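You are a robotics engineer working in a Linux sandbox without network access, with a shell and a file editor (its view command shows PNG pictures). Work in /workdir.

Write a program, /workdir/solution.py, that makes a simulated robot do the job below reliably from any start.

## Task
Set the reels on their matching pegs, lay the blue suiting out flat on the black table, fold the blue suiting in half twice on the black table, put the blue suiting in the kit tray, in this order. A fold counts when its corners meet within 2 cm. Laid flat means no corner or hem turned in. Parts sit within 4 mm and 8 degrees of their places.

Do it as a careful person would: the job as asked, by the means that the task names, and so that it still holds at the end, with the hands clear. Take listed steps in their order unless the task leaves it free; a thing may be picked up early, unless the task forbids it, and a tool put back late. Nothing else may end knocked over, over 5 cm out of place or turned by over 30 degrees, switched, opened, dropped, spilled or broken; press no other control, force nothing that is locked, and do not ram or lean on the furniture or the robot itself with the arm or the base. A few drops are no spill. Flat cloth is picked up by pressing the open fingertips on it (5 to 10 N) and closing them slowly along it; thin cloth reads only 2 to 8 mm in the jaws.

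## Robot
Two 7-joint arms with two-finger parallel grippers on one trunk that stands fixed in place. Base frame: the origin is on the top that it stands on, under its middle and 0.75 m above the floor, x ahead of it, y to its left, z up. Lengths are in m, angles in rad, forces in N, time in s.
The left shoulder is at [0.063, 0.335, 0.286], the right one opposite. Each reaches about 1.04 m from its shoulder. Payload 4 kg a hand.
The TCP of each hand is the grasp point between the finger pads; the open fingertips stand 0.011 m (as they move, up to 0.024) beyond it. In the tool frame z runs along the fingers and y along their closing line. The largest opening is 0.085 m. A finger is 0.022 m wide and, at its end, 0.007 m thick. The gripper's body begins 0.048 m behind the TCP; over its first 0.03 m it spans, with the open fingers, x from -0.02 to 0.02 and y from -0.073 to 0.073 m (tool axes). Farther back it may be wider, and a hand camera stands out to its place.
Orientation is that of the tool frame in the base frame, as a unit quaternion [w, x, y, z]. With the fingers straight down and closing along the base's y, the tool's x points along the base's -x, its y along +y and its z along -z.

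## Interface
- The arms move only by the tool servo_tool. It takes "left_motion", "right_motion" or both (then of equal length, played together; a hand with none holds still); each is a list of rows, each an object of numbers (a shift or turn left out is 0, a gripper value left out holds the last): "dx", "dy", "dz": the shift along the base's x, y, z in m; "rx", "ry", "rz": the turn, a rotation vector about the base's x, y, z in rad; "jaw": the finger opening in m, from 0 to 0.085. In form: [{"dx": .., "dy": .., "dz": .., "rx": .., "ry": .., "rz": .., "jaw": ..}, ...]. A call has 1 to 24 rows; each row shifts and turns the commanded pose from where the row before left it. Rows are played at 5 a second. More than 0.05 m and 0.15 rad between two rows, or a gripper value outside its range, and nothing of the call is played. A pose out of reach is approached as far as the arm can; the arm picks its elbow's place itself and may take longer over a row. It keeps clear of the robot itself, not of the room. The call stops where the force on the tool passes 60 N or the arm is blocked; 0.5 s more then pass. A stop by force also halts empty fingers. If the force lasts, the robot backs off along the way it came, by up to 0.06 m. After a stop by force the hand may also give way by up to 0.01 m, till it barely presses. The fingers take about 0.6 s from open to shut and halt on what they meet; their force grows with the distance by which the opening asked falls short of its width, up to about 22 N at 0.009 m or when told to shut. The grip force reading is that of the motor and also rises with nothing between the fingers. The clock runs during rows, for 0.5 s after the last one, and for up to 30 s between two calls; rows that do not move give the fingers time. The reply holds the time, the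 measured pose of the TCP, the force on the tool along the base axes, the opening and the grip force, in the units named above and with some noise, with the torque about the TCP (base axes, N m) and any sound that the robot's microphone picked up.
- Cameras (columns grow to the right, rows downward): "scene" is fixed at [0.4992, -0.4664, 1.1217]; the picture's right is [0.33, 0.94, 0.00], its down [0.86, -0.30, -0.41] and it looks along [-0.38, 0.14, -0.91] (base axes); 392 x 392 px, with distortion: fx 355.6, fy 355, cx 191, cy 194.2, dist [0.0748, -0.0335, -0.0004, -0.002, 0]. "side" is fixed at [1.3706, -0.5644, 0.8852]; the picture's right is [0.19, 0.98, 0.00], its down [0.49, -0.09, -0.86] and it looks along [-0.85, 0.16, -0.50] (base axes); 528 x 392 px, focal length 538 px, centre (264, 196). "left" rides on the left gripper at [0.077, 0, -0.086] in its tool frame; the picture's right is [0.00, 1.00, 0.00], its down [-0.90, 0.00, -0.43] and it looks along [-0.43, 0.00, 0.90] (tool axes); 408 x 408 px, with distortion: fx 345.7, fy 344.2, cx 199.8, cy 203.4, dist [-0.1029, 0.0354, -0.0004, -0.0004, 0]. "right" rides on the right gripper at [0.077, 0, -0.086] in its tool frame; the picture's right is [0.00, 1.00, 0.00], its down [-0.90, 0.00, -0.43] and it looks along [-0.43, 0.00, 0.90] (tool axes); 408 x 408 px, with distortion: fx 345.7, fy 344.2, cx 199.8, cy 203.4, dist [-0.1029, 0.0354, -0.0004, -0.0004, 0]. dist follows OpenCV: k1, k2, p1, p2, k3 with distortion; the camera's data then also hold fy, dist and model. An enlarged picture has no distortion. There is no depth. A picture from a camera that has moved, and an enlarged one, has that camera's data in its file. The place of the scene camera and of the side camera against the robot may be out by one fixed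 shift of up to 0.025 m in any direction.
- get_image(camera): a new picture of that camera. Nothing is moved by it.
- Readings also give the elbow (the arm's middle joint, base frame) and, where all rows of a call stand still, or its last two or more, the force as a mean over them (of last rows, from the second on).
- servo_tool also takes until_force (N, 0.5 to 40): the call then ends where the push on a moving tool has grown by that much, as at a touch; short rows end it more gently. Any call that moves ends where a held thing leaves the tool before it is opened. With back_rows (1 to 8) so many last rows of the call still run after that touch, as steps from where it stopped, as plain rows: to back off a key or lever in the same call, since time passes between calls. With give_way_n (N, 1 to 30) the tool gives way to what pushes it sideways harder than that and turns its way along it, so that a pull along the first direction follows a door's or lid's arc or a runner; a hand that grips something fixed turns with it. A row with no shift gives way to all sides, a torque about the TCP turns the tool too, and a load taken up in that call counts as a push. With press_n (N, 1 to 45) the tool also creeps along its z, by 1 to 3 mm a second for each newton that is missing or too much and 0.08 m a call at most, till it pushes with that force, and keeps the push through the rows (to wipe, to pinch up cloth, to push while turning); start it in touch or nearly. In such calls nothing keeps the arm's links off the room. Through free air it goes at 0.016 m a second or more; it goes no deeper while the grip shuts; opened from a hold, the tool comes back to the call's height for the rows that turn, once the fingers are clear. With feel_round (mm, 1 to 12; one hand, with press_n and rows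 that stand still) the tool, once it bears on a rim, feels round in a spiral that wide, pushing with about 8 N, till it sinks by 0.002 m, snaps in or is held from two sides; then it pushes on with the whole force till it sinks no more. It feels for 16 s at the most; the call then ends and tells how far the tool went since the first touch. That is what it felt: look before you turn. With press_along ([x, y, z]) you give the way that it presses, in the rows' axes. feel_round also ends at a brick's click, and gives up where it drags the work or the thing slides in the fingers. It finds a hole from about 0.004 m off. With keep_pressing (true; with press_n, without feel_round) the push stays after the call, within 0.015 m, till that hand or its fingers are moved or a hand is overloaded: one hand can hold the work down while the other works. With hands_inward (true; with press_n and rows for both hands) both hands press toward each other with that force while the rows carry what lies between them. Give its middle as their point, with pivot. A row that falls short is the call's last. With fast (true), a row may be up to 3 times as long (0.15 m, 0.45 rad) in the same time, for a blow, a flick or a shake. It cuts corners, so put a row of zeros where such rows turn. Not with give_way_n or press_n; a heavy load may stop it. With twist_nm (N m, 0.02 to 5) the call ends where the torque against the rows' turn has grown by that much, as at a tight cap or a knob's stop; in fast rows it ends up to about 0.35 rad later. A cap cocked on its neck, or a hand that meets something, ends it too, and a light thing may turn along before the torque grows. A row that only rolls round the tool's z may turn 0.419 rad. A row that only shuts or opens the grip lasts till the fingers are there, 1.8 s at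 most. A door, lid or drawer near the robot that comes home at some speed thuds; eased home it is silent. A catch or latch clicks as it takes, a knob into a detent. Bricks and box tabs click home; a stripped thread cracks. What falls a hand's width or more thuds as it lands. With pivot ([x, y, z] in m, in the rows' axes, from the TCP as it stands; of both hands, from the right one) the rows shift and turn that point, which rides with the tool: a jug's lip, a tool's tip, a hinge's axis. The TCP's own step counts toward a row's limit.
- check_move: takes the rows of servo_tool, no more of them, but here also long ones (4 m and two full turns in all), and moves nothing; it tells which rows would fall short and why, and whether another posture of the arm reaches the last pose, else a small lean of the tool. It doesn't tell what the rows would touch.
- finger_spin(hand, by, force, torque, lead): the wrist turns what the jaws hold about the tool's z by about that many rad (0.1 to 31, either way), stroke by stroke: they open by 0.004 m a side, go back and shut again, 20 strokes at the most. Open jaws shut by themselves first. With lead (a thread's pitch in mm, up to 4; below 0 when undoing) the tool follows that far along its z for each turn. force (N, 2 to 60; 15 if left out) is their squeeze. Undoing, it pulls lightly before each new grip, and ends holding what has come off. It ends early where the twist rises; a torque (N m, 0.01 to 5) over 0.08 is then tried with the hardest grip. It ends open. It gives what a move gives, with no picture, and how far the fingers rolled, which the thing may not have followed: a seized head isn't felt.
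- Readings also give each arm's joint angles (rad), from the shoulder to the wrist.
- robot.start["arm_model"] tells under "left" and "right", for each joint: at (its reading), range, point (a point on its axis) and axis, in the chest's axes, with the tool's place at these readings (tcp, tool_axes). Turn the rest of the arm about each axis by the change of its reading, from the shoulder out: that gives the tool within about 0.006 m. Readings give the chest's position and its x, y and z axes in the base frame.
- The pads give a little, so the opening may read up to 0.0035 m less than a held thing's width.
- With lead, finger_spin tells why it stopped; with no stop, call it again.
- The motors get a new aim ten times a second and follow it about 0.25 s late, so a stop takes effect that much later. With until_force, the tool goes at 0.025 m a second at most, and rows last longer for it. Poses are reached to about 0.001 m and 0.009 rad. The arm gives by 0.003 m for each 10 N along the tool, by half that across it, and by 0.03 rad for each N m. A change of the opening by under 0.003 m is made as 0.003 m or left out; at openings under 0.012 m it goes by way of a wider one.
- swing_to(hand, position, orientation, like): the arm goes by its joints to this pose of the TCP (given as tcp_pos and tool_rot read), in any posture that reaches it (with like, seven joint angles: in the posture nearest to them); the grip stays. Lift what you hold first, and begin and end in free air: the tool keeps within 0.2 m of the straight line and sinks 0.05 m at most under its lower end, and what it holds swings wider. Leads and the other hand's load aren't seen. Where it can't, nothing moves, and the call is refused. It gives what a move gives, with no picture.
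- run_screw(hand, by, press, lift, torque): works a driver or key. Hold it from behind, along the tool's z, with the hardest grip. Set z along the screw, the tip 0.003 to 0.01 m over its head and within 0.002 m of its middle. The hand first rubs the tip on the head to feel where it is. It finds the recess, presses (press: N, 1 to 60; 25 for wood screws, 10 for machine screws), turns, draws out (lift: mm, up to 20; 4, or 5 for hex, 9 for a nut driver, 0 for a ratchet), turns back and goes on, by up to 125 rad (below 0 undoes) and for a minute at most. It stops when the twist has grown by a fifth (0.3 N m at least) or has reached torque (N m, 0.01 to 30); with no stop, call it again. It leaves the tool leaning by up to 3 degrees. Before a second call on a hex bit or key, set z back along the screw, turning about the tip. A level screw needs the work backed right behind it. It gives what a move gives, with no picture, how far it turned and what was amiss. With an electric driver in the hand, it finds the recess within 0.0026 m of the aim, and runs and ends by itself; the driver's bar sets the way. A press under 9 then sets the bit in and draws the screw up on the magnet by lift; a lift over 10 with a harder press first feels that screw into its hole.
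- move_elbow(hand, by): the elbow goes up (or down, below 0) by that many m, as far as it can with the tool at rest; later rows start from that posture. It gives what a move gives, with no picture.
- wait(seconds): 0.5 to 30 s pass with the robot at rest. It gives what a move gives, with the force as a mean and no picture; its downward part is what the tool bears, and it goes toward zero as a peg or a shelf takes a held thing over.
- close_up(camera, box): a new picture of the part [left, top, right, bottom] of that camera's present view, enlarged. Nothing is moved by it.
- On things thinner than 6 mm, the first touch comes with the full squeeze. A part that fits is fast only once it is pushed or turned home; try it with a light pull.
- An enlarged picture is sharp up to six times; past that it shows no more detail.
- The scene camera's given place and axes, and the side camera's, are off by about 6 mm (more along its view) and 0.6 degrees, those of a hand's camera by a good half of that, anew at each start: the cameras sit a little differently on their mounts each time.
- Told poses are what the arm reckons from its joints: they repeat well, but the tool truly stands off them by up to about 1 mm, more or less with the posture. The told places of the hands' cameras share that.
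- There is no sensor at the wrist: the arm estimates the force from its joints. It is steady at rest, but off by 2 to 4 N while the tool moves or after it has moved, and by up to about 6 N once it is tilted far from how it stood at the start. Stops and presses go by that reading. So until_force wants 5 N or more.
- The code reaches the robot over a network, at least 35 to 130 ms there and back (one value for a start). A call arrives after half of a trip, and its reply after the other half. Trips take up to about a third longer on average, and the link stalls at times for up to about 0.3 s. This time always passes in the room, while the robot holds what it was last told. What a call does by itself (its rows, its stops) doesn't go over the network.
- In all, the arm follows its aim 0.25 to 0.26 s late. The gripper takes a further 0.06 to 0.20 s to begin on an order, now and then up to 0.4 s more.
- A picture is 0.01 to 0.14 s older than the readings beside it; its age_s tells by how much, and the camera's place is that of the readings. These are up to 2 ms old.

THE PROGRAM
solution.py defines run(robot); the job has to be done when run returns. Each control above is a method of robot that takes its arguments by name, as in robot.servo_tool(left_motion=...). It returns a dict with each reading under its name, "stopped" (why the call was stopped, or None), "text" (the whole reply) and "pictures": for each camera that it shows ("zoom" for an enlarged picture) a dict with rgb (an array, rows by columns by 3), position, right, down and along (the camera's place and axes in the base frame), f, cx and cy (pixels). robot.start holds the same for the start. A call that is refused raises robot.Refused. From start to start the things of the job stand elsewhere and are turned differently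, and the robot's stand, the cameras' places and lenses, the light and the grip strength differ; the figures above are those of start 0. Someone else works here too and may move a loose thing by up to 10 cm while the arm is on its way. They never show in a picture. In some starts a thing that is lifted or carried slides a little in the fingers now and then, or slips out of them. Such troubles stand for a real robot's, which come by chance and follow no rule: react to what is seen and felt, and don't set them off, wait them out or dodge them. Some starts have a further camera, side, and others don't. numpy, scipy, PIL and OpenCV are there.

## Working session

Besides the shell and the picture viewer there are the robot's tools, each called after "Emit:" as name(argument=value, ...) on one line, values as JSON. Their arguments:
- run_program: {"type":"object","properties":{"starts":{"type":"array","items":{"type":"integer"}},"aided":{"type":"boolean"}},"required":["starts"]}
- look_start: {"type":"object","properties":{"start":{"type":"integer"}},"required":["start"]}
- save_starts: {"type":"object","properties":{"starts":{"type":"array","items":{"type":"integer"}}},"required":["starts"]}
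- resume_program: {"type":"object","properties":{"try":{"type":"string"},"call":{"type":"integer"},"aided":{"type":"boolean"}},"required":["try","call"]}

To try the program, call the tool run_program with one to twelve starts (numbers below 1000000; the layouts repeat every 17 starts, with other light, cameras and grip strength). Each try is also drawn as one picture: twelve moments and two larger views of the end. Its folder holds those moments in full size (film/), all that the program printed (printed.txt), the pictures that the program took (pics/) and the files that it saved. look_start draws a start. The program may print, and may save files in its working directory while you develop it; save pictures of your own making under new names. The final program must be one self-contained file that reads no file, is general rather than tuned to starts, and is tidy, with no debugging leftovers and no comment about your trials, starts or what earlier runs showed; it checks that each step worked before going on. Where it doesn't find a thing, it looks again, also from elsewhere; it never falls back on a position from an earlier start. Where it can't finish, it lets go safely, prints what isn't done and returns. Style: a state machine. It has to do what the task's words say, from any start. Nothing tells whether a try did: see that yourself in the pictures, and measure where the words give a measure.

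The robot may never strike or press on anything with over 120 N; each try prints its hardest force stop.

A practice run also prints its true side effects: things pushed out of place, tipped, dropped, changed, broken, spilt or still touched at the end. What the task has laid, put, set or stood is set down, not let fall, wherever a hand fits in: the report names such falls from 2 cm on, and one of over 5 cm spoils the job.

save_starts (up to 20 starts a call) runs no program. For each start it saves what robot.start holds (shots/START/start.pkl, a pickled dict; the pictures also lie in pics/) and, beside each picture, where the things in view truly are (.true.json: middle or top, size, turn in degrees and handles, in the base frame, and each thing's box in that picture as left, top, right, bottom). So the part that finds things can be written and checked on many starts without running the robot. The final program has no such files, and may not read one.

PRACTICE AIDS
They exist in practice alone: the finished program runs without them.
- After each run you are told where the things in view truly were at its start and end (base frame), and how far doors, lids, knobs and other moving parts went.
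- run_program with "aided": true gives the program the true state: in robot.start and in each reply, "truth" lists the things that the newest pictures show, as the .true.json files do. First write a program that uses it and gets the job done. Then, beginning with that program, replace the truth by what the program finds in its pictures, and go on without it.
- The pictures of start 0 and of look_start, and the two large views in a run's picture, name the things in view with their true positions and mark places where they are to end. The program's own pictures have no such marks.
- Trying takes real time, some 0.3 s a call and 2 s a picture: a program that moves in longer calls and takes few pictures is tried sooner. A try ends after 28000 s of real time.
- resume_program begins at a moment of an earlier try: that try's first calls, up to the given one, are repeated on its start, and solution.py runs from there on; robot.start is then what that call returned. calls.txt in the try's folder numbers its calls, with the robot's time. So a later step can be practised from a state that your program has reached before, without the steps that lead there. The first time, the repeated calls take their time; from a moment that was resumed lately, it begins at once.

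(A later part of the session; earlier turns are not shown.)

Emit:
run_program(starts=[421,422,423,424,425,426,427,428,429,430,431,432], aided=true)

```text
start 421: the program ran to its end; ended at 401 s after 169 calls; force stops 0; side effects: none; picture: runs/042_start421/film.png
truly, at the start (base frame, m): kit tray middle [0.204, -0.096, 0.02], turned -172.0 degrees; cream thread reel middle [0.144, -0.034, 0.031], turned -172.0 degrees; teal thread reel middle [0.249, -0.027, 0.031], turned -172.0 degrees; orange thread reel middle [0.248, -0.11, 0.031], turned -172.0 degrees; purple thread reel middle [0.15, -0.116, 0.031], turned -172.0 degrees; blue suiting middle [0.028, -0.827, 0.015], its own corners [[-0.064, -0.821, 0.001], [0.007, -0.726, 0.0], [0.001, -0.757, 0.011], [0.103, -0.94, -0.003]], 28% lying open; kit tray top [0.2, -0.066, 0.005], turned -172.0 degrees
truly, at the end (base frame, m): kit tray middle [0.204, -0.096, 0.02], turned -172.0 degrees; cream thread reel middle [0.144, -0.034, 0.031], turned -172.0 degrees; teal thread reel middle [0.249, -0.027, 0.031], turned -172.0 degrees; orange thread reel middle [0.248, -0.11, 0.031], turned -172.0 degrees; purple thread reel middle [0.15, -0.116, 0.031], turned -172.0 degrees; blue suiting middle [0.251, -0.666, 0.005], its own corners [[0.321, -0.72, 0.003], [0.319, -0.726, 0.0], [0.318, -0.741, 0.0], [0.314, -0.733, 0.006]], 25% lying open; black table top [-0.057, -0.128, 0.0], turned 90.0 degrees; kit tray top [0.2, -0.066, 0.005], turned -172.0 degrees

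start 422: the program ran to its end; ended at 405 s after 177 calls; force stops 0; side effects: none; picture: runs/042_start422/film.png
truly, at the start (base frame, m): kit tray middle [0.193, -0.047, 0.02], turned 8.0 degrees; cream thread reel middle [0.252, -0.11, 0.031], turned 8.0 degrees; teal thread reel middle [0.147, -0.116, 0.031], turned 8.0 degrees; orange thread reel middle [0.149, -0.033, 0.031], turned 8.0 degrees; purple thread reel middle [0.247, -0.028, 0.031], turned 8.0 degrees; blue suiting middle [0.05, -0.819, 0.014], its own corners [[-0.032, -0.841, 0.003], [-0.031, -0.749, 0.012], [-0.005, -0.76, 0.01], [0.165, -0.864, 0.001]], 28% lying open; black table top [-0.057, -0.128, 0.0], turned 90.0 degrees; kit tray top [0.197, -0.077, 0.005], turned 8.0 degrees
truly, at the end (base frame, m): kit tray middle [0.193, -0.047, 0.02], turned 8.0 degrees; cream thread reel middle [0.252, -0.11, 0.031], turned 8.0 degrees; teal thread reel middle [0.147, -0.116, 0.031], turned 8.0 degrees; orange thread reel middle [0.149, -0.033, 0.031], turned 8.0 degrees; purple thread reel middle [0.247, -0.028, 0.031], turned 8.0 degrees; blue suiting middle [0.252, -0.547, 0.004], its own corners [[0.293, -0.393, 0.0], [0.33, -0.682, 0.002], [0.332, -0.687, 0.002], [0.307, -0.433, 0.0]], 45% lying open; black table top [-0.057, -0.128, 0.0], turned 90.0 degrees; kit tray top [0.197, -0.077, 0.005], turned 8.0 degrees; small card sheet middle [-0.107, -0.345, 0.0], its own corners [[0.025, -0.47, 0.0], [-0.034, -0.179, 0.0], [-0.24, -0.221, 0.001], [-0.18, -0.512, 0.0]], 100% lying open; narrow cloth offcut middle [-0.065, -0.171, 0.001], its own corners [[0.005, -0.225, 0.001], [-0.049, -0.122, 0.002], [-0.132, -0.151, 0.0], [-0.134, -0.205, 0.012]], 100%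 lying open
fold_square: the left hand fell short of its pose
spread: the left hand fell short of its pose
not done: fold it twice; put it in the tray

start 423: the program ran to its end; ended at 374 s after 156 calls; force stops 0; side effects: none; picture: runs/042_start423/film.png
truly, at the start (base frame, m): kit tray middle [0.219, -0.066, 0.02], turned 11.0 degrees; cream thread reel middle [0.281, -0.125, 0.031], turned 11.0 degrees; teal thread reel middle [0.177, -0.137, 0.031], turned 11.0 degrees; orange thread reel middle [0.174, -0.054, 0.031], turned 11.0 degrees; purple thread reel middle [0.272, -0.043, 0.031], turned 11.0 degrees; blue suiting middle [0.103, -0.827, 0.013], its own corners [[0.011, -0.819, 0.0], [0.064, -0.729, 0.0], [0.069, -0.783, 0.008], [0.191, -0.947, -0.003]], 32% lying open; black table top [-0.057, -0.129, 0.0], turned 90.0 degrees; kit tray top [0.225, -0.096, 0.005], turned 11.0 degrees
truly, at the end (base frame, m): kit tray middle [0.219, -0.066, 0.02], turned 11.0 degrees; cream thread reel middle [0.281, -0.125, 0.031], turned 11.0 degrees; teal thread reel middle [0.177, -0.137, 0.031], turned 11.0 degrees; orange thread reel middle [0.174, -0.054, 0.031], turned 11.0 degrees; purple thread reel middle [0.272, -0.043, 0.031], turned 11.0 degrees; blue suiting middle [0.272, -0.647, 0.012], its own corners [[0.332, -0.702, 0.001], [0.346, -0.715, 0.0], [0.353, -0.718, 0.012], [0.333, -0.683, 0.021]], 21% lying open; black table top [-0.057, -0.129, 0.0], turned 90.0 degrees; kit tray top [0.225, -0.096, 0.005], turned 11.0 degrees

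start 424: the program ran to its end; ended at 382 s after 164 calls; force stops 0; side effects: none; picture: runs/042_start424/film.png
truly, at the start (base frame, m): kit tray middle [0.234, -0.107, 0.02], turned 1.0 degrees; cream thread reel middle [0.286, -0.176, 0.031], turned 1.0 degrees; teal thread reel middle [0.18, -0.17, 0.031], turned 1.0 degrees; orange thread reel middle [0.192, -0.088, 0.031], turned 1.0 degrees; purple thread reel middle [0.29, -0.094, 0.031], turned 1.0 degrees; blue suiting middle [0.037, -0.708, 0.012], its own corners [[-0.043, -0.736, 0.0], [-0.028, -0.631, 0.0], [0.005, -0.647, 0.034], [0.156, -0.796, 0.0]], 35% lying open; black table top [-0.057, -0.129, 0.0], turned 90.0 degrees; kit tray top [0.235, -0.137, 0.005], turned 1.0 degrees
truly, at the end (base frame, m): kit tray middle [0.234, -0.107, 0.02], turned 1.0 degrees; cream thread reel middle [0.286, -0.176, 0.031], turned 1.0 degrees; teal thread reel middle [0.18, -0.17, 0.031], turned 1.0 degrees; orange thread reel middle [0.192, -0.088, 0.031], turned 1.0 degrees; purple thread reel middle [0.29, -0.094, 0.031], turned 1.0 degrees; blue suiting middle [0.249, -0.612, 0.001], its own corners [[0.141, -0.78, 0.0], [0.094, -0.581, 0.0], [0.379, -0.512, 0.0], [0.394, -0.694, -0.026]], 83% lying open; black table top [-0.057, -0.129, 0.0], turned 90.0 degrees; kit tray top [0.235, -0.137, 0.005], turned 1.0 degrees
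spread: stopped in row 17 (left hand): the held thing left the tool; the commanded pose is now the measured one
spread: the left hand fell short of its pose
spread: the left hand fell short of its pose
draw_back: too little of the suiting lies on the table
pull_open: the right hand fell short of its pose
draw_back: too little of the suiting lies on the table
not done: set the reels on their pegs; lay the suiting flat; fold it twice; put it in the tray

start 425: the program ran to its end; ended at 397 s after 186 calls; force stops 0; side effects: suiting blue is still touched; picture: runs/042_start425/film.png
truly, at the start (base frame, m): kit tray middle [0.19, -0.056, 0.02], turned -4.0 degrees; cream thread reel middle [0.235, -0.129, 0.031], turned -4.0 degrees; teal thread reel middle [0.131, -0.114, 0.031], turned -4.0 degrees; orange thread reel middle [0.149, -0.033, 0.031], turned -4.0 degrees; purple thread reel middle [0.246, -0.048, 0.031], turned -4.0 degrees; blue suiting middle [0.043, -0.79, 0.013], its own corners [[-0.052, -0.8, 0.0], [-0.028, -0.708, 0.0], [0.006, -0.696, 0.003], [0.137, -0.892, 0.0]], 33% lying open; black table top [-0.057, -0.129, 0.0], turned 90.0 degrees; kit tray top [0.188, -0.086, 0.005], turned -4.0 degrees
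truly, at the end (base frame, m): kit tray middle [0.19, -0.056, 0.02], turned -4.0 degrees; cream thread reel middle [0.235, -0.129, 0.031], turned -4.0 degrees; teal thread reel middle [0.131, -0.114, 0.031], turned -4.0 degrees; orange thread reel middle [0.149, -0.033, 0.031], turned -4.0 degrees; purple thread reel middle [0.246, -0.048, 0.031], turned -4.0 degrees; blue suiting middle [0.333, -0.579, 0.007], its own corners [[0.389, -0.679, 0.018], [0.333, -0.463, 0.016], [0.368, -0.669, 0.004], [0.159, -0.647, 0.0]], 36% lying open; black table top [-0.057, -0.129, 0.0], turned 90.0 degrees; kit tray top [0.188, -0.086, 0.005], turned -4.0 degrees
pull_open: the right hand fell short of its pose
spread: stopped in row 3 (left hand): the held thing left the tool; the commanded pose is now the measured one
not done: set the reels on their pegs; lay the suiting flat; fold it twice; put it in the tray

start 426: the program ran to its end; ended at 270 s after 117 calls; force stops 0; side effects: none; picture: runs/042_start426/film.png
truly, at the start (base frame, m): kit tray middle [0.199, -0.074, 0.02], turned 3.0 degrees; cream thread reel middle [0.252, -0.142, 0.031], turned 3.0 degrees; teal thread reel middle [0.147, -0.139, 0.031], turned 3.0 degrees; orange thread reel middle [0.156, -0.056, 0.031], turned 3.0 degrees; purple thread reel middle [0.254, -0.06, 0.031], turned 3.0 degrees; blue suiting middle [0.022, -0.807, 0.014], its own corners [[-0.07, -0.821, 0.0], [-0.019, -0.708, 0.0], [-0.008, -0.748, 0.003], [0.101, -0.916, 0.0]], 28% lying open; black table top [-0.057, -0.129, 0.0], turned 90.0 degrees; kit tray top [0.2, -0.105, 0.005], turned 3.0 degrees
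truly, at the end (base frame, m): kit tray middle [0.199, -0.074, 0.02], turned 3.0 degrees; cream thread reel middle [0.252, -0.142, 0.031], turned 3.0 degrees; teal thread reel middle [0.147, -0.139, 0.031], turned 3.0 degrees; orange thread reel middle [0.156, -0.056, 0.031], turned 3.0 degrees; purple thread reel middle [0.254, -0.06, 0.031], turned 3.0 degrees; blue suiting middle [0.265, -0.546, 0.003], its own corners [[0.325, -0.702, 0.0], [0.347, -0.671, 0.0], [0.314, -0.383, 0.0], [0.306, -0.427, 0.012]], 50% lying open; black table top [-0.057, -0.129, 0.0], turned 90.0 degrees; kit tray top [0.2, -0.105, 0.005], turned 3.0 degrees

start 427: the program ran to its end; ended at 215 s after 91 calls; force stops 0; side effects: none; picture: runs/042_start427/film.png
truly, at the start (base frame, m): kit tray middle [0.221, -0.154, 0.02], turned 89.0 degrees; cream thread reel middle [0.292, -0.105, 0.031], turned 89.0 degrees; teal thread reel middle [0.283, -0.21, 0.031], turned 89.0 degrees; orange thread reel middle [0.201, -0.196, 0.031], turned 89.0 degrees; purple thread reel middle [0.21, -0.098, 0.031], turned 89.0 degrees; blue suiting middle [0.09, -0.758, 0.013], its own corners [[0.03, -0.821, 0.004], [0.01, -0.695, 0.014], [0.05, -0.722, 0.02], [0.215, -0.829, 0.0]], 32% lying open; black table top [-0.057, -0.129, 0.0], turned 90.0 degrees; kit tray top [0.252, -0.155, 0.005], turned 89.0 degrees
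truly, at the end (base frame, m): kit tray middle [0.221, -0.154, 0.02], turned 89.0 degrees; cream thread reel middle [0.292, -0.105, 0.031], turned 89.0 degrees; teal thread reel middle [0.283, -0.21, 0.031], turned 89.0 degrees; orange thread reel middle [0.201, -0.196, 0.031], turned 89.0 degrees; purple thread reel middle [0.21, -0.098, 0.031], turned 89.0 degrees; blue suiting middle [0.26, -0.556, 0.003], its own corners [[0.319, -0.705, 0.001], [0.326, -0.705, 0.0], [0.334, -0.41, 0.0], [0.303, -0.413, 0.001]], 48% lying open; black table top [-0.057, -0.129, 0.0], turned 90.0 degrees; kit tray top [0.252, -0.155, 0.005], turned 89.0 degrees

start 428: the program ran to its end; ended at 219 s after 88 calls; force stops 0; side effects: none; picture: runs/042_start428/film.png
truly, at the start (base frame, m): kit tray middle [0.226, -0.1, 0.02], turned 172.0 degrees; cream thread reel middle [0.186, -0.023, 0.031], turned 172.0 degrees; teal thread reel middle [0.289, -0.047, 0.031], turned 172.0 degrees; orange thread reel middle [0.264, -0.126, 0.031], turned 172.0 degrees; purple thread reel middle [0.169, -0.104, 0.031], turned 172.0 degrees; blue suiting middle [0.095, -0.826, 0.014], its own corners [[0.006, -0.848, 0.002], [0.021, -0.738, 0.0], [0.055, -0.762, 0.001], [0.211, -0.891, 0.0]], 29% lying open; black table top [-0.057, -0.129, 0.0], turned 90.0 degrees; kit tray top [0.23, -0.07, 0.005], turned 172.0 degrees
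truly, at the end (base frame, m): kit tray middle [0.226, -0.1, 0.02], turned 172.0 degrees; cream thread reel middle [0.186, -0.023, 0.031], turned 172.0 degrees; teal thread reel middle [0.289, -0.047, 0.031], turned 172.0 degrees; orange thread reel middle [0.264, -0.126, 0.031], turned 172.0 degrees; purple thread reel middle [0.169, -0.104, 0.031], turned 172.0 degrees; blue suiting middle [0.275, -0.487, 0.004], its own corners [[0.333, -0.556, 0.0], [0.378, -0.528, 0.0], [0.384, -0.505, 0.012], [0.306, -0.57, 0.0]], 29% lying open; black table top [-0.057, -0.129, 0.0], turned 90.0 degrees; kit tray top [0.23, -0.07, 0.005], turned 172.0 degrees

start 429: the program ran to its end; ended at 343 s after 143 calls; force stops 0; side effects: none; picture: runs/042_start429/film.png
truly, at the start (base frame, m): kit tray middle [0.22, -0.071, 0.02], turned -2.0 degrees; cream thread reel middle [0.268, -0.142, 0.031], turned -2.0 degrees; teal thread reel middle [0.163, -0.131, 0.031], turned -2.0 degrees; orange thread reel middle [0.179, -0.049, 0.031], turned -2.0 degrees; purple thread reel middle [0.276, -0.06, 0.031], turned -2.0 degrees; blue suiting middle [0.092, -0.765, 0.012], its own corners [[0.01, -0.77, 0.0], [0.044, -0.674, 0.0], [0.104, -0.668, 0.036], [0.184, -0.881, 0.0]], 37% lying open; black table top [-0.057, -0.128, 0.0], turned 90.0 degrees; kit tray top [0.219, -0.101, 0.005], turned -2.0 degrees
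truly, at the end (base frame, m): kit tray middle [0.22, -0.071, 0.02], turned -2.0 degrees; cream thread reel middle [0.268, -0.142, 0.031], turned -2.0 degrees; teal thread reel middle [0.163, -0.131, 0.031], turned -2.0 degrees; orange thread reel middle [0.179, -0.049, 0.031], turned -2.0 degrees; purple thread reel middle [0.276, -0.06, 0.031], turned -2.0 degrees; blue suiting middle [0.258, -0.651, 0.011], its own corners [[0.339, -0.719, 0.007], [0.305, -0.693, 0.0], [0.328, -0.707, 0.02], [0.322, -0.723, 0.011]], 20% lying open; black table top [-0.057, -0.128, 0.0], turned 90.0 degrees; kit tray top [0.219, -0.101, 0.005], turned -2.0 degrees

start 430: the program ran to its end; ended at 162 s after 69 calls; force stops 0; side effects: none; picture: runs/042_start430/film.png
truly, at the start (base frame, m): kit tray middle [0.237, -0.074, 0.02], turned 9.0 degrees; cream thread reel middle [0.297, -0.135, 0.031], turned 9.0 degrees; teal thread reel middle [0.193, -0.144, 0.031], turned 9.0 degrees; orange thread reel middle [0.192, -0.061, 0.031], turned 9.0 degrees; purple thread reel middle [0.29, -0.053, 0.031], turned 9.0 degrees; blue suiting middle [0.078, -0.795, 0.015], its own corners [[-0.015, -0.844, 0.019], [0.003, -0.724, 0.018], [0.042, -0.719, 0.0], [0.184, -0.871, 0.0]], 29% lying open; black table top [-0.057, -0.128, 0.0], turned 90.0 degrees; kit tray top [0.242, -0.104, 0.005], turned 9.0 degrees
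truly, at the end (base frame, m): kit tray middle [0.237, -0.074, 0.02], turned 9.0 degrees; cream thread reel middle [0.297, -0.135, 0.031], turned 9.0 degrees; teal thread reel middle [0.193, -0.144, 0.031], turned 9.0 degrees; orange thread reel middle [0.192, -0.061, 0.031], turned 9.0 degrees; purple thread reel middle [0.29, -0.053, 0.031], turned 9.0 degrees; blue suiting middle [0.263, -0.55, 0.002], its own corners [[0.326, -0.698, 0.001], [0.336, -0.695, 0.0], [0.34, -0.4, 0.0], [0.307, -0.405, 0.001]], 51% lying open; black table top [-0.057, -0.128, 0.0], turned 90.0 degrees; kit tray top [0.242, -0.104, 0.005], turned 9.0 degrees

start 431: the program ran to its end; ended at 380 s after 173 calls; force stops 0; side effects: none; picture: runs/042_start431/film.png
truly, at the start (base frame, m): kit tray middle [0.183, -0.093, 0.02], turned 179.0 degrees; cream thread reel middle [0.134, -0.022, 0.031], turned 179.0 degrees; teal thread reel middle [0.239, -0.032, 0.031], turned 179.0 degrees; orange thread reel middle [0.224, -0.114, 0.031], turned 179.0 degrees; purple thread reel middle [0.126, -0.104, 0.031], turned 179.0 degrees; blue suiting middle [0.063, -0.809, 0.013], its own corners [[-0.022, -0.846, 0.0], [0.011, -0.722, 0.0], [0.032, -0.721, 0.002], [0.159, -0.913, 0.0]], 33% lying open; black table top [-0.057, -0.229, 0.0], turned 90.0 degrees; kit tray top [0.183, -0.063, 0.005], turned 179.0 degrees
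truly, at the end (base frame, m): kit tray middle [0.183, -0.093, 0.02], turned 179.0 degrees; cream thread reel middle [0.134, -0.022, 0.031], turned 179.0 degrees; teal thread reel middle [0.239, -0.032, 0.031], turned 179.0 degrees; orange thread reel middle [0.224, -0.114, 0.031], turned 179.0 degrees; purple thread reel middle [0.126, -0.104, 0.031], turned 179.0 degrees; blue suiting middle [0.238, -0.573, 0.002], its own corners [[0.116, -0.456, 0.0], [0.118, -0.736, 0.004], [0.405, -0.692, -0.01], [0.362, -0.421, 0.0]], 92% lying open; black table top [-0.057, -0.229, 0.0], turned 90.0 degrees; kit tray top [0.183, -0.063, 0.005], turned 179.0 degrees; small card sheet middle [-0.106, -0.445, 0.0], its own corners [[0.026, -0.57, 0.0], [-0.034, -0.279, 0.0], [-0.24, -0.321, 0.001], [-0.18, -0.612, 0.0]], 100% lying open; narrow cloth offcut middle [-0.065, -0.271, 0.001], its own corners [[0.006, -0.325, 0.001], [-0.049, -0.222, 0.002], [-0.132, -0.251, 0.0], [-0.134, -0.305, 0.012]], 100% lying open; large card sheet middle [-0.27, -0.454, 0.036], its own corners [[-0.086, -0.602, 0.001], [-0.111, -0.3, 0.005], [-0.486, -0.321, 0.057], [-0.399, -0.62, 0.052]], 100% lying open
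not done: set the reels on their pegs; lay the suiting flat; fold it twice; put it in the tray

start 432: the program ran to its end; ended at 384 s after 174 calls; force stops 0; side effects: none; picture: runs/042_start432/film.png
truly, at the start (base frame, m): kit tray middle [0.19, -0.018, 0.02], turned -174.0 degrees; cream thread reel middle [0.133, 0.046, 0.031], turned -174.0 degrees; teal thread reel middle [0.238, 0.05, 0.031], turned -174.0 degrees; orange thread reel middle [0.234, -0.033, 0.031], turned -174.0 degrees; purple thread reel middle [0.136, -0.036, 0.031], turned -174.0 degrees; blue suiting middle [0.013, -0.764, 0.014], its own corners [[-0.054, -0.803, 0.0], [-0.077, -0.708, 0.022], [-0.045, -0.712, 0.002], [0.139, -0.829, 0.0]], 29% lying open; black table top [-0.057, -0.128, 0.0], turned 90.0 degrees; kit tray top [0.187, 0.012, 0.005], turned -174.0 degrees
truly, at the end (base frame, m): kit tray middle [0.19, -0.018, 0.02], turned -174.0 degrees; cream thread reel middle [0.133, 0.046, 0.031], turned -174.0 degrees; teal thread reel middle [0.238, 0.05, 0.031], turned -174.0 degrees; orange thread reel middle [0.234, -0.033, 0.031], turned -174.0 degrees; purple thread reel middle [0.136, -0.036, 0.031], turned -174.0 degrees; blue suiting middle [0.259, -0.548, 0.003], its own corners [[0.311, -0.695, 0.001], [0.326, -0.692, 0.0], [0.329, -0.399, 0.0], [0.305, -0.405, 0.009]], 48% lying open; black table top [-0.057, -0.128, 0.0], turned 90.0 degrees; kit tray top [0.187, 0.012, 0.005], turned -174.0 degrees; small card sheet middle [-0.107, -0.345, 0.0], its own corners [[0.025, -0.47, 0.0], [-0.034, -0.179, 0.0], [-0.24, -0.221, 0.001], [-0.18, -0.512, 0.0]], 100% lying open; narrow cloth offcut middle [-0.065, -0.171, 0.001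], its own corners [[0.005, -0.225, 0.001], [-0.049, -0.122, 0.002], [-0.132, -0.151, 0.0], [-0.134, -0.205, 0.012]], 100% lying open
fold_square: the hands don't reach the fold line
fold_square: the hands don't reach the fold line
fold_square: the hands don't reach the fold line
fold_square: the hands don't reach the fold line
fold_square: the hands don't reach the fold line
fold_square: the hands don't reach the fold line
fold_square: the hands don't reach the fold line
fold_square: the hands don't reach the fold line
fold_square: the hands don't reach the fold line
fold_square: the hands don't reach the fold line
fold_square: the hands don't reach the fold line
fold_square: the hands don't reach the fold line
fold_square: the hands don't reach the fold line
fold_square: the hands don't reach the fold line
fold_square: the hands don't reach the fold line
not done: fold it twice; put it in the tray
```

```bash
cd /workdir; cat > dev/seq.sh <<'E'
#!/bin/bash
# usage: seq.sh run : one line per start of what happened
for d in /workdir/runs/$1_*; do echo -n "${d##*start}: "; awk '/^variant/{printf "[%s%s] ",$3,$5} /^look/{o=$4} /  quad/{printf "%s ", o} /  pull/{printf "P "} /FLAT/{printf "FLAT "} /  spread/{printf ($6=="True"||$7=="True")?"W ":"s "} /^[a-z_]+: /{printf "<%s> ",$0} /  strip \[/&&!/T/{printf "strip "} /  packet \[/&&!/T/{printf "packet "} END{printf "t=%s",$NF}' $d/log.txt; echo; done
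E
chmod +x dev/seq.sh; dev/seq.sh 042
```

```text
421: [11] 0.28 P 0.3 s 0.93 W 0.99 FLAT strip strip strip strip packet packet packet packet packet packet t=401.2
422: [01] 0.28 P 0.45 s 1.0 FLAT 0.29 P 0.33 s 0.48 s 0.33 P 0.46 s 0.97 W 1.0 FLAT strip t=404.9
423: [10] 0.32 P 0.54 s 0.83 s 0.99 FLAT strip strip strip strip packet packet packet packet packet packet t=373.7
424: [11] 0.35 P 0.65 0.33 P 0.63 s 0.47 s 0.4 s 0.22 0.22 s 0.18 P 0.28 s 0.57 s 0.83 t=381.2
425: [00] 0.33 P 0.46 s 0.93 W 0.95 s 0.96 W 0.96 s 0.94 0.94 0.3 P 0.38 s 0.45 s t=397.3
426: [10] 0.28 P 0.57 s 0.87 s 0.99 W 1.0 FLAT strip strip strip t=269.9
427: [11] 0.32 P 0.78 W 0.93 s 0.99 FLAT strip strip strip t=214.5
428: [11] 0.29 P 0.67 s 0.99 FLAT strip strip strip strip packet t=218.7
429: [11] 0.37 P 0.77 W 0.99 FLAT strip strip strip strip packet packet packet packet packet packet t=342.8
430: [01] 0.29 P 0.68 s 0.99 FLAT strip strip strip t=161.7
431: [00] 0.33 P 0.84 W 0.97 s 0.75 s 0.75 s 0.81 s 0.83 P 0.29 s 0.77 s t=380.1
432: [10] 0.29 P 0.55 s 0.99 FLAT 0.99 FLAT 0.99 FLAT 0.99 FLAT 0.99 FLAT 0.99 FLAT 0.99 FLAT 0.99 FLAT 0.99 FLAT 0.99 FLAT 0.99 FLAT 0.99 FLAT 0.99 FLAT 0.99 FLAT 0.99 FLAT 0.99 FLAT strip strip t=383.8
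```

```bash
cd /workdir; wc -l src/*.py dev/*.py
```

```text
    17 src/10_head.py
   117 src/20_geometry.py
   197 src/30_rig.py
   152 src/40_cloth_vision.py
   218 src/50_tray_vision.py
   145 src/60_reels.py
   219 src/70_flat.py
   166 src/80_fold.py
    54 src/90_job.py
    27 dev/chain.py
    20 dev/e1.py
    21 dev/e10.py
    24 dev/e11.py
    33 dev/e12.py
    28 dev/e13.py
    31 dev/e14.py
    21 dev/e15.py
    17 dev/e16.py
    37 dev/e17.py
    25 dev/e18.py
    22 dev/e19.py
    20 dev/e2.py
    28 dev/e3.py
    32 dev/e4.py
    21 dev/e5.py
    20 dev/e6.py
    21 dev/e7.py
    21 dev/e8.py
    20 dev/e9.py
    61 dev/hook.py
   208 dev/lib0.py
     1 dev/m.py
    14 dev/mont.py
    11 dev/mount.py
     9 dev/points.py
    12 dev/t1.py
    21 dev/t2.py
    30 dev/tc.py
     8 dev/te.py
    29 dev/tt.py
    29 dev/tv.py
     9 dev/tz.py
     8 dev/vr.py
    12 dev/vz.py
    19 dev/x1.py
    23 dev/x10.py
    97 dev/x11.py
    27 dev/x2.py
     8 dev/x3.py
    34 dev/x4.py
    11 dev/x5.py
     8 dev/x6.py
    25 dev/x7.py
    19 dev/x8.py
    14 dev/x9.py
  2521 total
```

```bash
cd /workdir; cat src/10_head.py src/20_geometry.py src/30_rig.py
```

```text
"""Reels onto their pegs; the blue suiting laid flat, folded twice and put in the kit tray.

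The job is a state machine (class Job). Every state starts from a fresh look, so a slip or a
thing that was moved only sends it back to the state that deals with what is seen then.
"""
import math
from collections import Counter
from contextlib import suppress

import cv2
import numpy as np
from scipy import ndimage
from scipy.optimize import least_squares, linear_sum_assignment
from scipy.spatial.transform import Rotation

deg = math.radians


# ---------------------------------------------------------------- geometry and cameras

FINGERS_DOWN = np.diag([-1.0, 1.0, -1.0])
UP = np.array([0, 0, 0.06, 0, 0, 0])  # added to a pose, takes the fingers clear of the work


def unit(v):
    return np.asarray(v, float) / max(np.linalg.norm(v), 1e-9)


def heading(angle):
    return np.array([math.cos(angle), math.sin(angle)])


def bearing(v):
    return math.atan2(v[1], v[0])


def left_of(v):
    return np.array([-v[1], v[0]])


def nearest_turn(angle, to, period=2 * math.pi):
    """The angle, give or take whole periods, that lies nearest to another."""
    return to + (angle - to + period / 2) % period - period / 2


def ramp(x, zero, one):
    return np.clip((x - zero) / (one - zero), 0.0, 1.0)


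def pose(xy, z, yaw, tilt=0.0, roll=0.0):
    """A hand pose. The jaws close across yaw, tilt leans the wrist toward yaw, and roll leans it
    toward the right of yaw."""
    return np.array([xy[0], xy[1], z, yaw, tilt, roll], float)


def tool_axes(p):
    return Rotation.from_euler("ZYX", p[3:]).as_matrix() @ FINGERS_DOWN


def project(picture, points):
    """Pixels at which a picture shows points of the base frame."""
    d = np.asarray(points, float) - picture["position"]
    depth = np.maximum(d @ picture["along"], 1e-3)
    x, y = d @ picture["right"] / depth, d @ picture["down"] / depth
    if picture.get("dist") is not None:
        k1, k2, p1, p2, k3 = picture["dist"]
        r2 = np.minimum(x * x + y * y, 1.0)
        k = 1 + r2 * (k1 + r2 * (k2 + r2 * k3))
        x, y = x * k + 2 * p1 * x * y + p2 * (r2 + 2 * x * x), y * k + p1 * (r2 + 2 * y * y) + 2 * p2 * x * y
    return np.stack([picture["f"] * x + picture["cx"], picture.get("fy", picture["f"]) * y + picture["cy"]], -1)


def on_level(picture, pixels, z):
    """Where the sight lines of pixels meet the level z."""
    pixels = np.asarray(pixels, float)
    camera = np.array([[picture["f"], 0, picture["cx"]], [0, picture.get("fy", picture["f"]), picture["cy"]], [0, 0, 1]])
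    dist = np.array(picture["dist"] if picture.get("dist") is not None else [0.0] * 5, float)
    flat = cv2.undistortPoints(pixels.reshape(-1, 1, 2), camera, dist).reshape(pixels.shape)
    rays = flat[..., :1] * picture["right"] + flat[..., 1:] * picture["down"] + picture["along"]
    origin = np.asarray(picture["position"], float)
    return origin[:2] + rays[..., :2] * (z - origin[2]) / rays[..., 2:]


def remounted(picture, mount):
    """A picture with its camera shifted and turned, in its own axes, by these six numbers."""
    axes = np.array([picture["right"], picture["down"], picture["along"]], float).T
    right, down, along = (axes @ Rotation.from_rotvec(mount[3:]).as_matrix()).T
    return {**picture, "position": picture["position"] + axes @ mount[:3], "right": right, "down": down, "along": along}


class TopView:
    """A picture redrawn on a level plane: rows run along x, columns along y."""

    def __init__(self, picture, centre, size, z=0.0, step=0.001):
        self.picture, self.step, self.origin = picture, step, np.asarray(centre, float)[:2] - size / 2
        ticks = np.arange(int(size / step)) * step
        self.x, self.y = np.meshgrid(self.origin[0] + ticks, self.origin[1] + ticks, indexing="ij")
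        u, v = np.moveaxis(project(picture, np.dstack([self.x, self.y, np.full_like(self.x, z)])), -1, 0).astype(np.float32)
        rgb = np.asarray(picture["rgb"], np.float32)
        self.seen = (u >= 0) & (v >= 0) & (u <= rgb.shape[1] - 1) & (v <= rgb.shape[0] - 1)
        self.rgb = cv2.remap(rgb, u, v, cv2.INTER_LINEAR, borderMode=cv2.BORDER_REPLICATE)

    def points(self, cells):
        return self.origin + np.asarray(cells, float) * self.step

    def sample(self, field, points):
        cells = (np.asarray(points, float) - self.origin) / self.step
        return ndimage.map_coordinates(field, np.moveaxis(cells, -1, 0), order=1, mode="nearest")


def blur(image, sigma):
    return cv2.GaussianBlur(np.asarray(image, np.float32), (0, 0), sigma)


def disc(radius):
    return cv2.getStructuringElement(cv2.MORPH_ELLIPSE, (2 * radius + 1, 2 * radius + 1))


def closed(mask, radius):
    return cv2.morphologyEx(mask.astype(np.uint8), cv2.MORPH_CLOSE, disc(radius)) > 0


def opened(mask, radius):
    return cv2.morphologyEx(mask.astype(np.uint8), cv2.MORPH_OPEN, disc(radius)) > 0


def grown(mask, radius):
    return cv2.dilate(mask.astype(np.uint8), disc(radius)) > 0


def largest(mask):
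    labels, count = ndimage.label(mask)
    return labels == 1 + np.argmax(np.bincount(labels.ravel())[1:]) if count else mask


# ---------------------------------------------------------------- the robot

HANDS = ("left", "right")
HAND_CAMERA = np.array([0.077, 0.0, -0.086])  # in the tool frame
CAMERA_SQUINT = 0.444  # between a hand camera's view and its fingers
HAND_LENGTH = 0.307  # wrist to TCP
ARM_LENGTH = 0.72  # shoulder to wrist
PIN_FORCE = 8.0
ONE_PLY = 0.001  # the least opening that tells of cloth in the jaws


class Trouble(Exception):
    """A step didn't go as planned; the job lets go and looks again."""


class Rig:
    """Moves by absolute poses, and pictures of places."""

    def __init__(self, robot):
        self.robot, self.now = robot, dict(robot.start)
        chest, axes = np.array(self.now["chest position"]), np.array(self.now["chest axes"])
        self.shoulder = {h: chest + np.array(self.now["arm_model"][h]["point"][1]) @ axes for h in HANDS}
        self.base = {h: (chest + np.array(self.now["arm_model"][h]["point"][0]) @ axes)[:2] for h in HANDS}
        self.yaw = {h: self.easy_yaw(h, self.now[h + "_tcp_pos"]) for h in HANDS}
        self.lens, self.mount = {}, {h: np.zeros(6) for h in HANDS}

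    def call(self, tool, **arguments):
        try:
            reply = getattr(self.robot, tool)(**arguments)
        except self.robot.Refused as refusal:
            raise Trouble(f"{tool} was refused: {refusal}") from None
        self.now.update(reply)
        return reply

    def gap(self, hand):
        return self.now[hand + "_finger_gap"]

    def pose(self, hand):
        w, x, y, z = self.now[hand + "_tool_rot"]
        yaw, tilt, roll = Rotation.from_matrix(Rotation.from_quat([x, y, z, w]).as_matrix() @ FINGERS_DOWN).as_euler("ZYX")
        self.yaw[hand] = nearest_turn(yaw, self.yaw[hand])
        return np.array([*self.now[hand + "_tcp_pos"], self.yaw[hand], tilt, roll])

    def easy_yaw(self, hand, xy):
        """The yaw at which the wrist is in the middle of its range."""
        return bearing(np.asarray(xy[:2]) - self.base[hand]) + math.pi

    def play(self, rows, **options):
        """Plays {hand: rows}. Tells whether a touch that was asked for ended it."""
        for k in range(0, max(map(len, rows.values())), 24):
            stopped = self.call("servo_tool", **{h + "_motion": r[k:k + 24] for h, r in rows.items()}, **options)["stopped"]
            for hand in rows:
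                self.pose(hand)
            if stopped and "until_force" in options and "left the tool" not in stopped:
                return True
            if stopped:
                raise Trouble(stopped)
        return False

    def rows(self, ways, step, turn, jaw):
        """Rows that take the hands together through {hand: poses}."""
        tracks = {h: [self.pose(h)] for h in ways}
        for targets in zip(*ways.values()):
            spans = [(tracks[h][-1], np.asarray(t, float)) for h, t in zip(ways, targets)]
            n = max(max(np.linalg.norm((b - a)[:3]) / step, np.abs(b - a)[3:].sum() / turn) for a, b in spans)
            for h, (a, b) in zip(ways, spans):
                tracks[h] += list(np.linspace(a, b, max(1, math.ceil(n)) + 1)[1:])
        rows = {h: [] for h in ways}
        for h, track in tracks.items():
            for a, b in zip(track, track[1:]):
                spin = Rotation.from_matrix(tool_axes(b) @ tool_axes(a).T).as_rotvec()
                row = dict(zip(("dx", "dy", "dz", "rx", "ry", "rz"), map(float, [*(b - a)[:3], *spin])))
                rows[h].append(row if jaw is None else {**row, "jaw": float(jaw)})
        return rows

    def move(self, ways, step=0.048, jaw=None, strict=True, **options):
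        touched = self.play(self.rows(ways, step, 0.145, jaw), **options)
        for h, way in ways.items():
            miss = self.pose(h) - way[-1]
            if strict and not touched and (np.linalg.norm(miss[:3]) > 0.008 or np.abs(miss[3:]).max() > 0.08):
                raise Trouble(f"the {h} hand fell short of its pose")
        return touched

    def reaches(self, ways, jaw=None):
        rows = self.rows(ways, 0.5, 1.2, jaw)
        return "every row is in reach" in self.call("check_move", **{h + "_motion": r for h, r in rows.items()})["text"]

    def trim(self, hand, target):
        """Takes out the millimetre that a move may leave."""
        miss = target[:3] - self.pose(hand)[:3]
        if np.linalg.norm(miss) > 0.0005:
            self.shift([hand], miss)

    def route(self, hand, target, height):
        """Poses that lead up to a height, round the arm's own base, and down to the target."""
        start = self.pose(hand)
        a, b = start[:2] - self.base[hand], target[:2] - self.base[hand]
        way = [np.r_[start[:2], max(start[2], height), start[3:]], np.r_[target[:2], max(target[2], height), target[3:]]]
        way = list(np.linspace(*way, 4))
        for p, s in zip(way, np.linspace(0, 1, 4)):
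            radius = np.linalg.norm(a) * (1 - s) + np.linalg.norm(b) * s
            p[:2] = self.base[hand] + radius * heading(bearing(a) * (1 - s) + bearing(b) * s)
        return way + [target]

    def travel(self, targets, height=0.09, **options):
        self.move({h: self.route(h, t, height) for h, t in targets.items()}, **options)

    def shift(self, hands, by, rows=1, jaw=None, **options):
        row = dict(zip(("dx", "dy", "dz"), (float(v) / rows for v in by)), **({} if jaw is None else {"jaw": float(jaw)}))
        return self.play({h: [row] * rows for h in hands}, **options)

    def rise(self, hands, z):
        """Lifts hands that are to hold nothing, whatever leaves the fingers on the way."""
        for _ in range(4):
            low = {h: [np.r_[self.pose(h)[:2], z, self.pose(h)[3:]]] for h in hands if self.pose(h)[2] < z - 0.01}
            if low:
                with suppress(Trouble):
                    self.move(low, step=0.03)

    def untwist(self, hand):
        """Over many moves an arm winds itself round its upper arm, which takes it toward its limits."""
        q = self.now[hand + "_joint angles"]
        if abs(q[2]) > 1.3 or abs(math.sin(q[1]) * math.sin(q[2])) > 0.35:
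            with suppress(Trouble):
                self.call("swing_to", hand=hand, position=self.now[hand + "_tcp_pos"], orientation=self.now[hand + "_tool_rot"],
                          like=[q[0] - q[2], q[1], 0.0, q[3], 0.0, q[5], q[6]])
            say('  untwist', hand, r3(q, 2), r3(self.now[hand + "_joint angles"], 2))

    def camera_pose(self, xy, height, yaw):
        """The hand pose that puts its camera over a place, looking nearly straight down."""
        p = pose(xy, height, yaw, 0.3)
        p[:3] -= tool_axes(p) @ HAND_CAMERA
        return p

    def picture(self, camera):
        self.lens[camera] = self.call("get_image", camera=camera)["pictures"][camera]
        return remounted(self.lens[camera], self.mount.get(camera, np.zeros(6)))

    def close_up(self, hand, point, size):
        """An enlarged picture of a square of that size around a point."""
        lens = self.lens.get(hand) or self.robot.start.get("pictures", {}).get(hand) or self.picture(hand)
        p = self.pose(hand)
        axes = tool_axes(p)
        s, c = math.sin(CAMERA_SQUINT), math.cos(CAMERA_SQUINT)
        lens = {**lens, "position": p[:3] + axes @ HAND_CAMERA, "right": axes[:, 1], "down": axes @ [-c, 0, -s], "along": axes @ [-s, 0, c]}
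        side = min(lens["rgb"].shape[:2])
        half = min(side / 2, 0.5 * size * lens["f"] / ((np.asarray(point) - lens["position"]) @ lens["along"]))
        u, v = np.clip(project(lens, point), half, side - half)
        box = [int(u - half), int(v - half), int(u + half), int(v + half)]
        return remounted(self.call("close_up", camera=hand, box=box)["pictures"]["zoom"], self.mount[hand])

    def pinch(self, targets, opening, creep=(0.0, 0.0), force=7.0):
        """Presses the open fingertips on the table at {hand: pose}, closes them slowly while the
        hand creeps on by that much, and lifts a little. Tells the openings that are left."""
        n = math.ceil(opening / 0.0048)
        rows = [{"jaw": float(j), "dx": float(creep[0] / n), "dy": float(creep[1] / n), "rz": 0.001 * (-1) ** k}
                for k, j in enumerate(np.linspace(opening, 0, n + 1)[1:])]
        empty = list(targets)
        for force in (force, 10.0):
            level = {h: np.r_[targets[h][:2], touch_height(targets[h][4]) - 0.003, targets[h][3:]] for h in empty}
            self.travel(level, height=0.075, jaw=opening)
            press = {"press_n": force, "press_along": [0, 0, -1]}
            self.play({h: [{"jaw": opening}] * 3 for h in empty}, **press)
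            self.play({h: rows + [{"rz": 0.001}] for h in empty}, **press)
            self.shift(empty, [0, 0, 0.014], rows=2)
            empty = [h for h in targets if self.gap(h) < ONE_PLY]
            if not empty:
                return [self.gap(h) for h in targets]
            say('  missed', empty)
        raise Trouble("the pinch took no cloth")

    def let_go(self, hands, away):
        """Opens low over the table, and leaves the way the cloth was laid."""
        dx, dy = (float(v) for v in away)
        rows = [{"jaw": 0.028}, {"dx": dx, "dy": dy, "dz": 0.004}, {"dx": dx, "dy": dy, "dz": 0.02}, {"dz": 0.045}]
        self.play({h: rows for h in hands})

    def pin(self, hand, spot, yaw, jaw=0.0):
        """Presses the fingertips on the table."""
        touch = pose(spot, touch_height(0, jaw), yaw)
        self.travel({hand: touch + [0, 0, 0.016, 0, 0, 0]}, height=0.075, jaw=jaw)
        self.move({hand: [touch]}, step=0.006)
        self.play({hand: [{"jaw": jaw}] * 2}, press_n=PIN_FORCE)
        say('  pin', r3(self.pose(hand)[2], 4), self.now[hand + '_ft_force'])

    def slide(self, hand, by, turn=0.0):
        """Draws and turns pinned cloth on the table, and lifts off."""
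        n = max(1, math.ceil(np.linalg.norm(by) / 0.012), math.ceil(abs(turn) / 0.08))
        self.play({hand: [{"dx": float(by[0] / n), "dy": float(by[1] / n), "rz": float(turn / n)}] * n}, press_n=PIN_FORCE)
        say('  slid', r3(self.pose(hand)[2], 4), self.now[hand + '_ft_force'])
        self.rise([hand], 0.08)


def touch_height(tilt, jaw=0.0):
    """The TCP's height when the fingertips touch the table. They draw back as they open."""
    return (0.0245 - 0.0135 * (jaw / 0.085) ** 3) * math.cos(tilt) + 0.011 * abs(math.sin(tilt))
```

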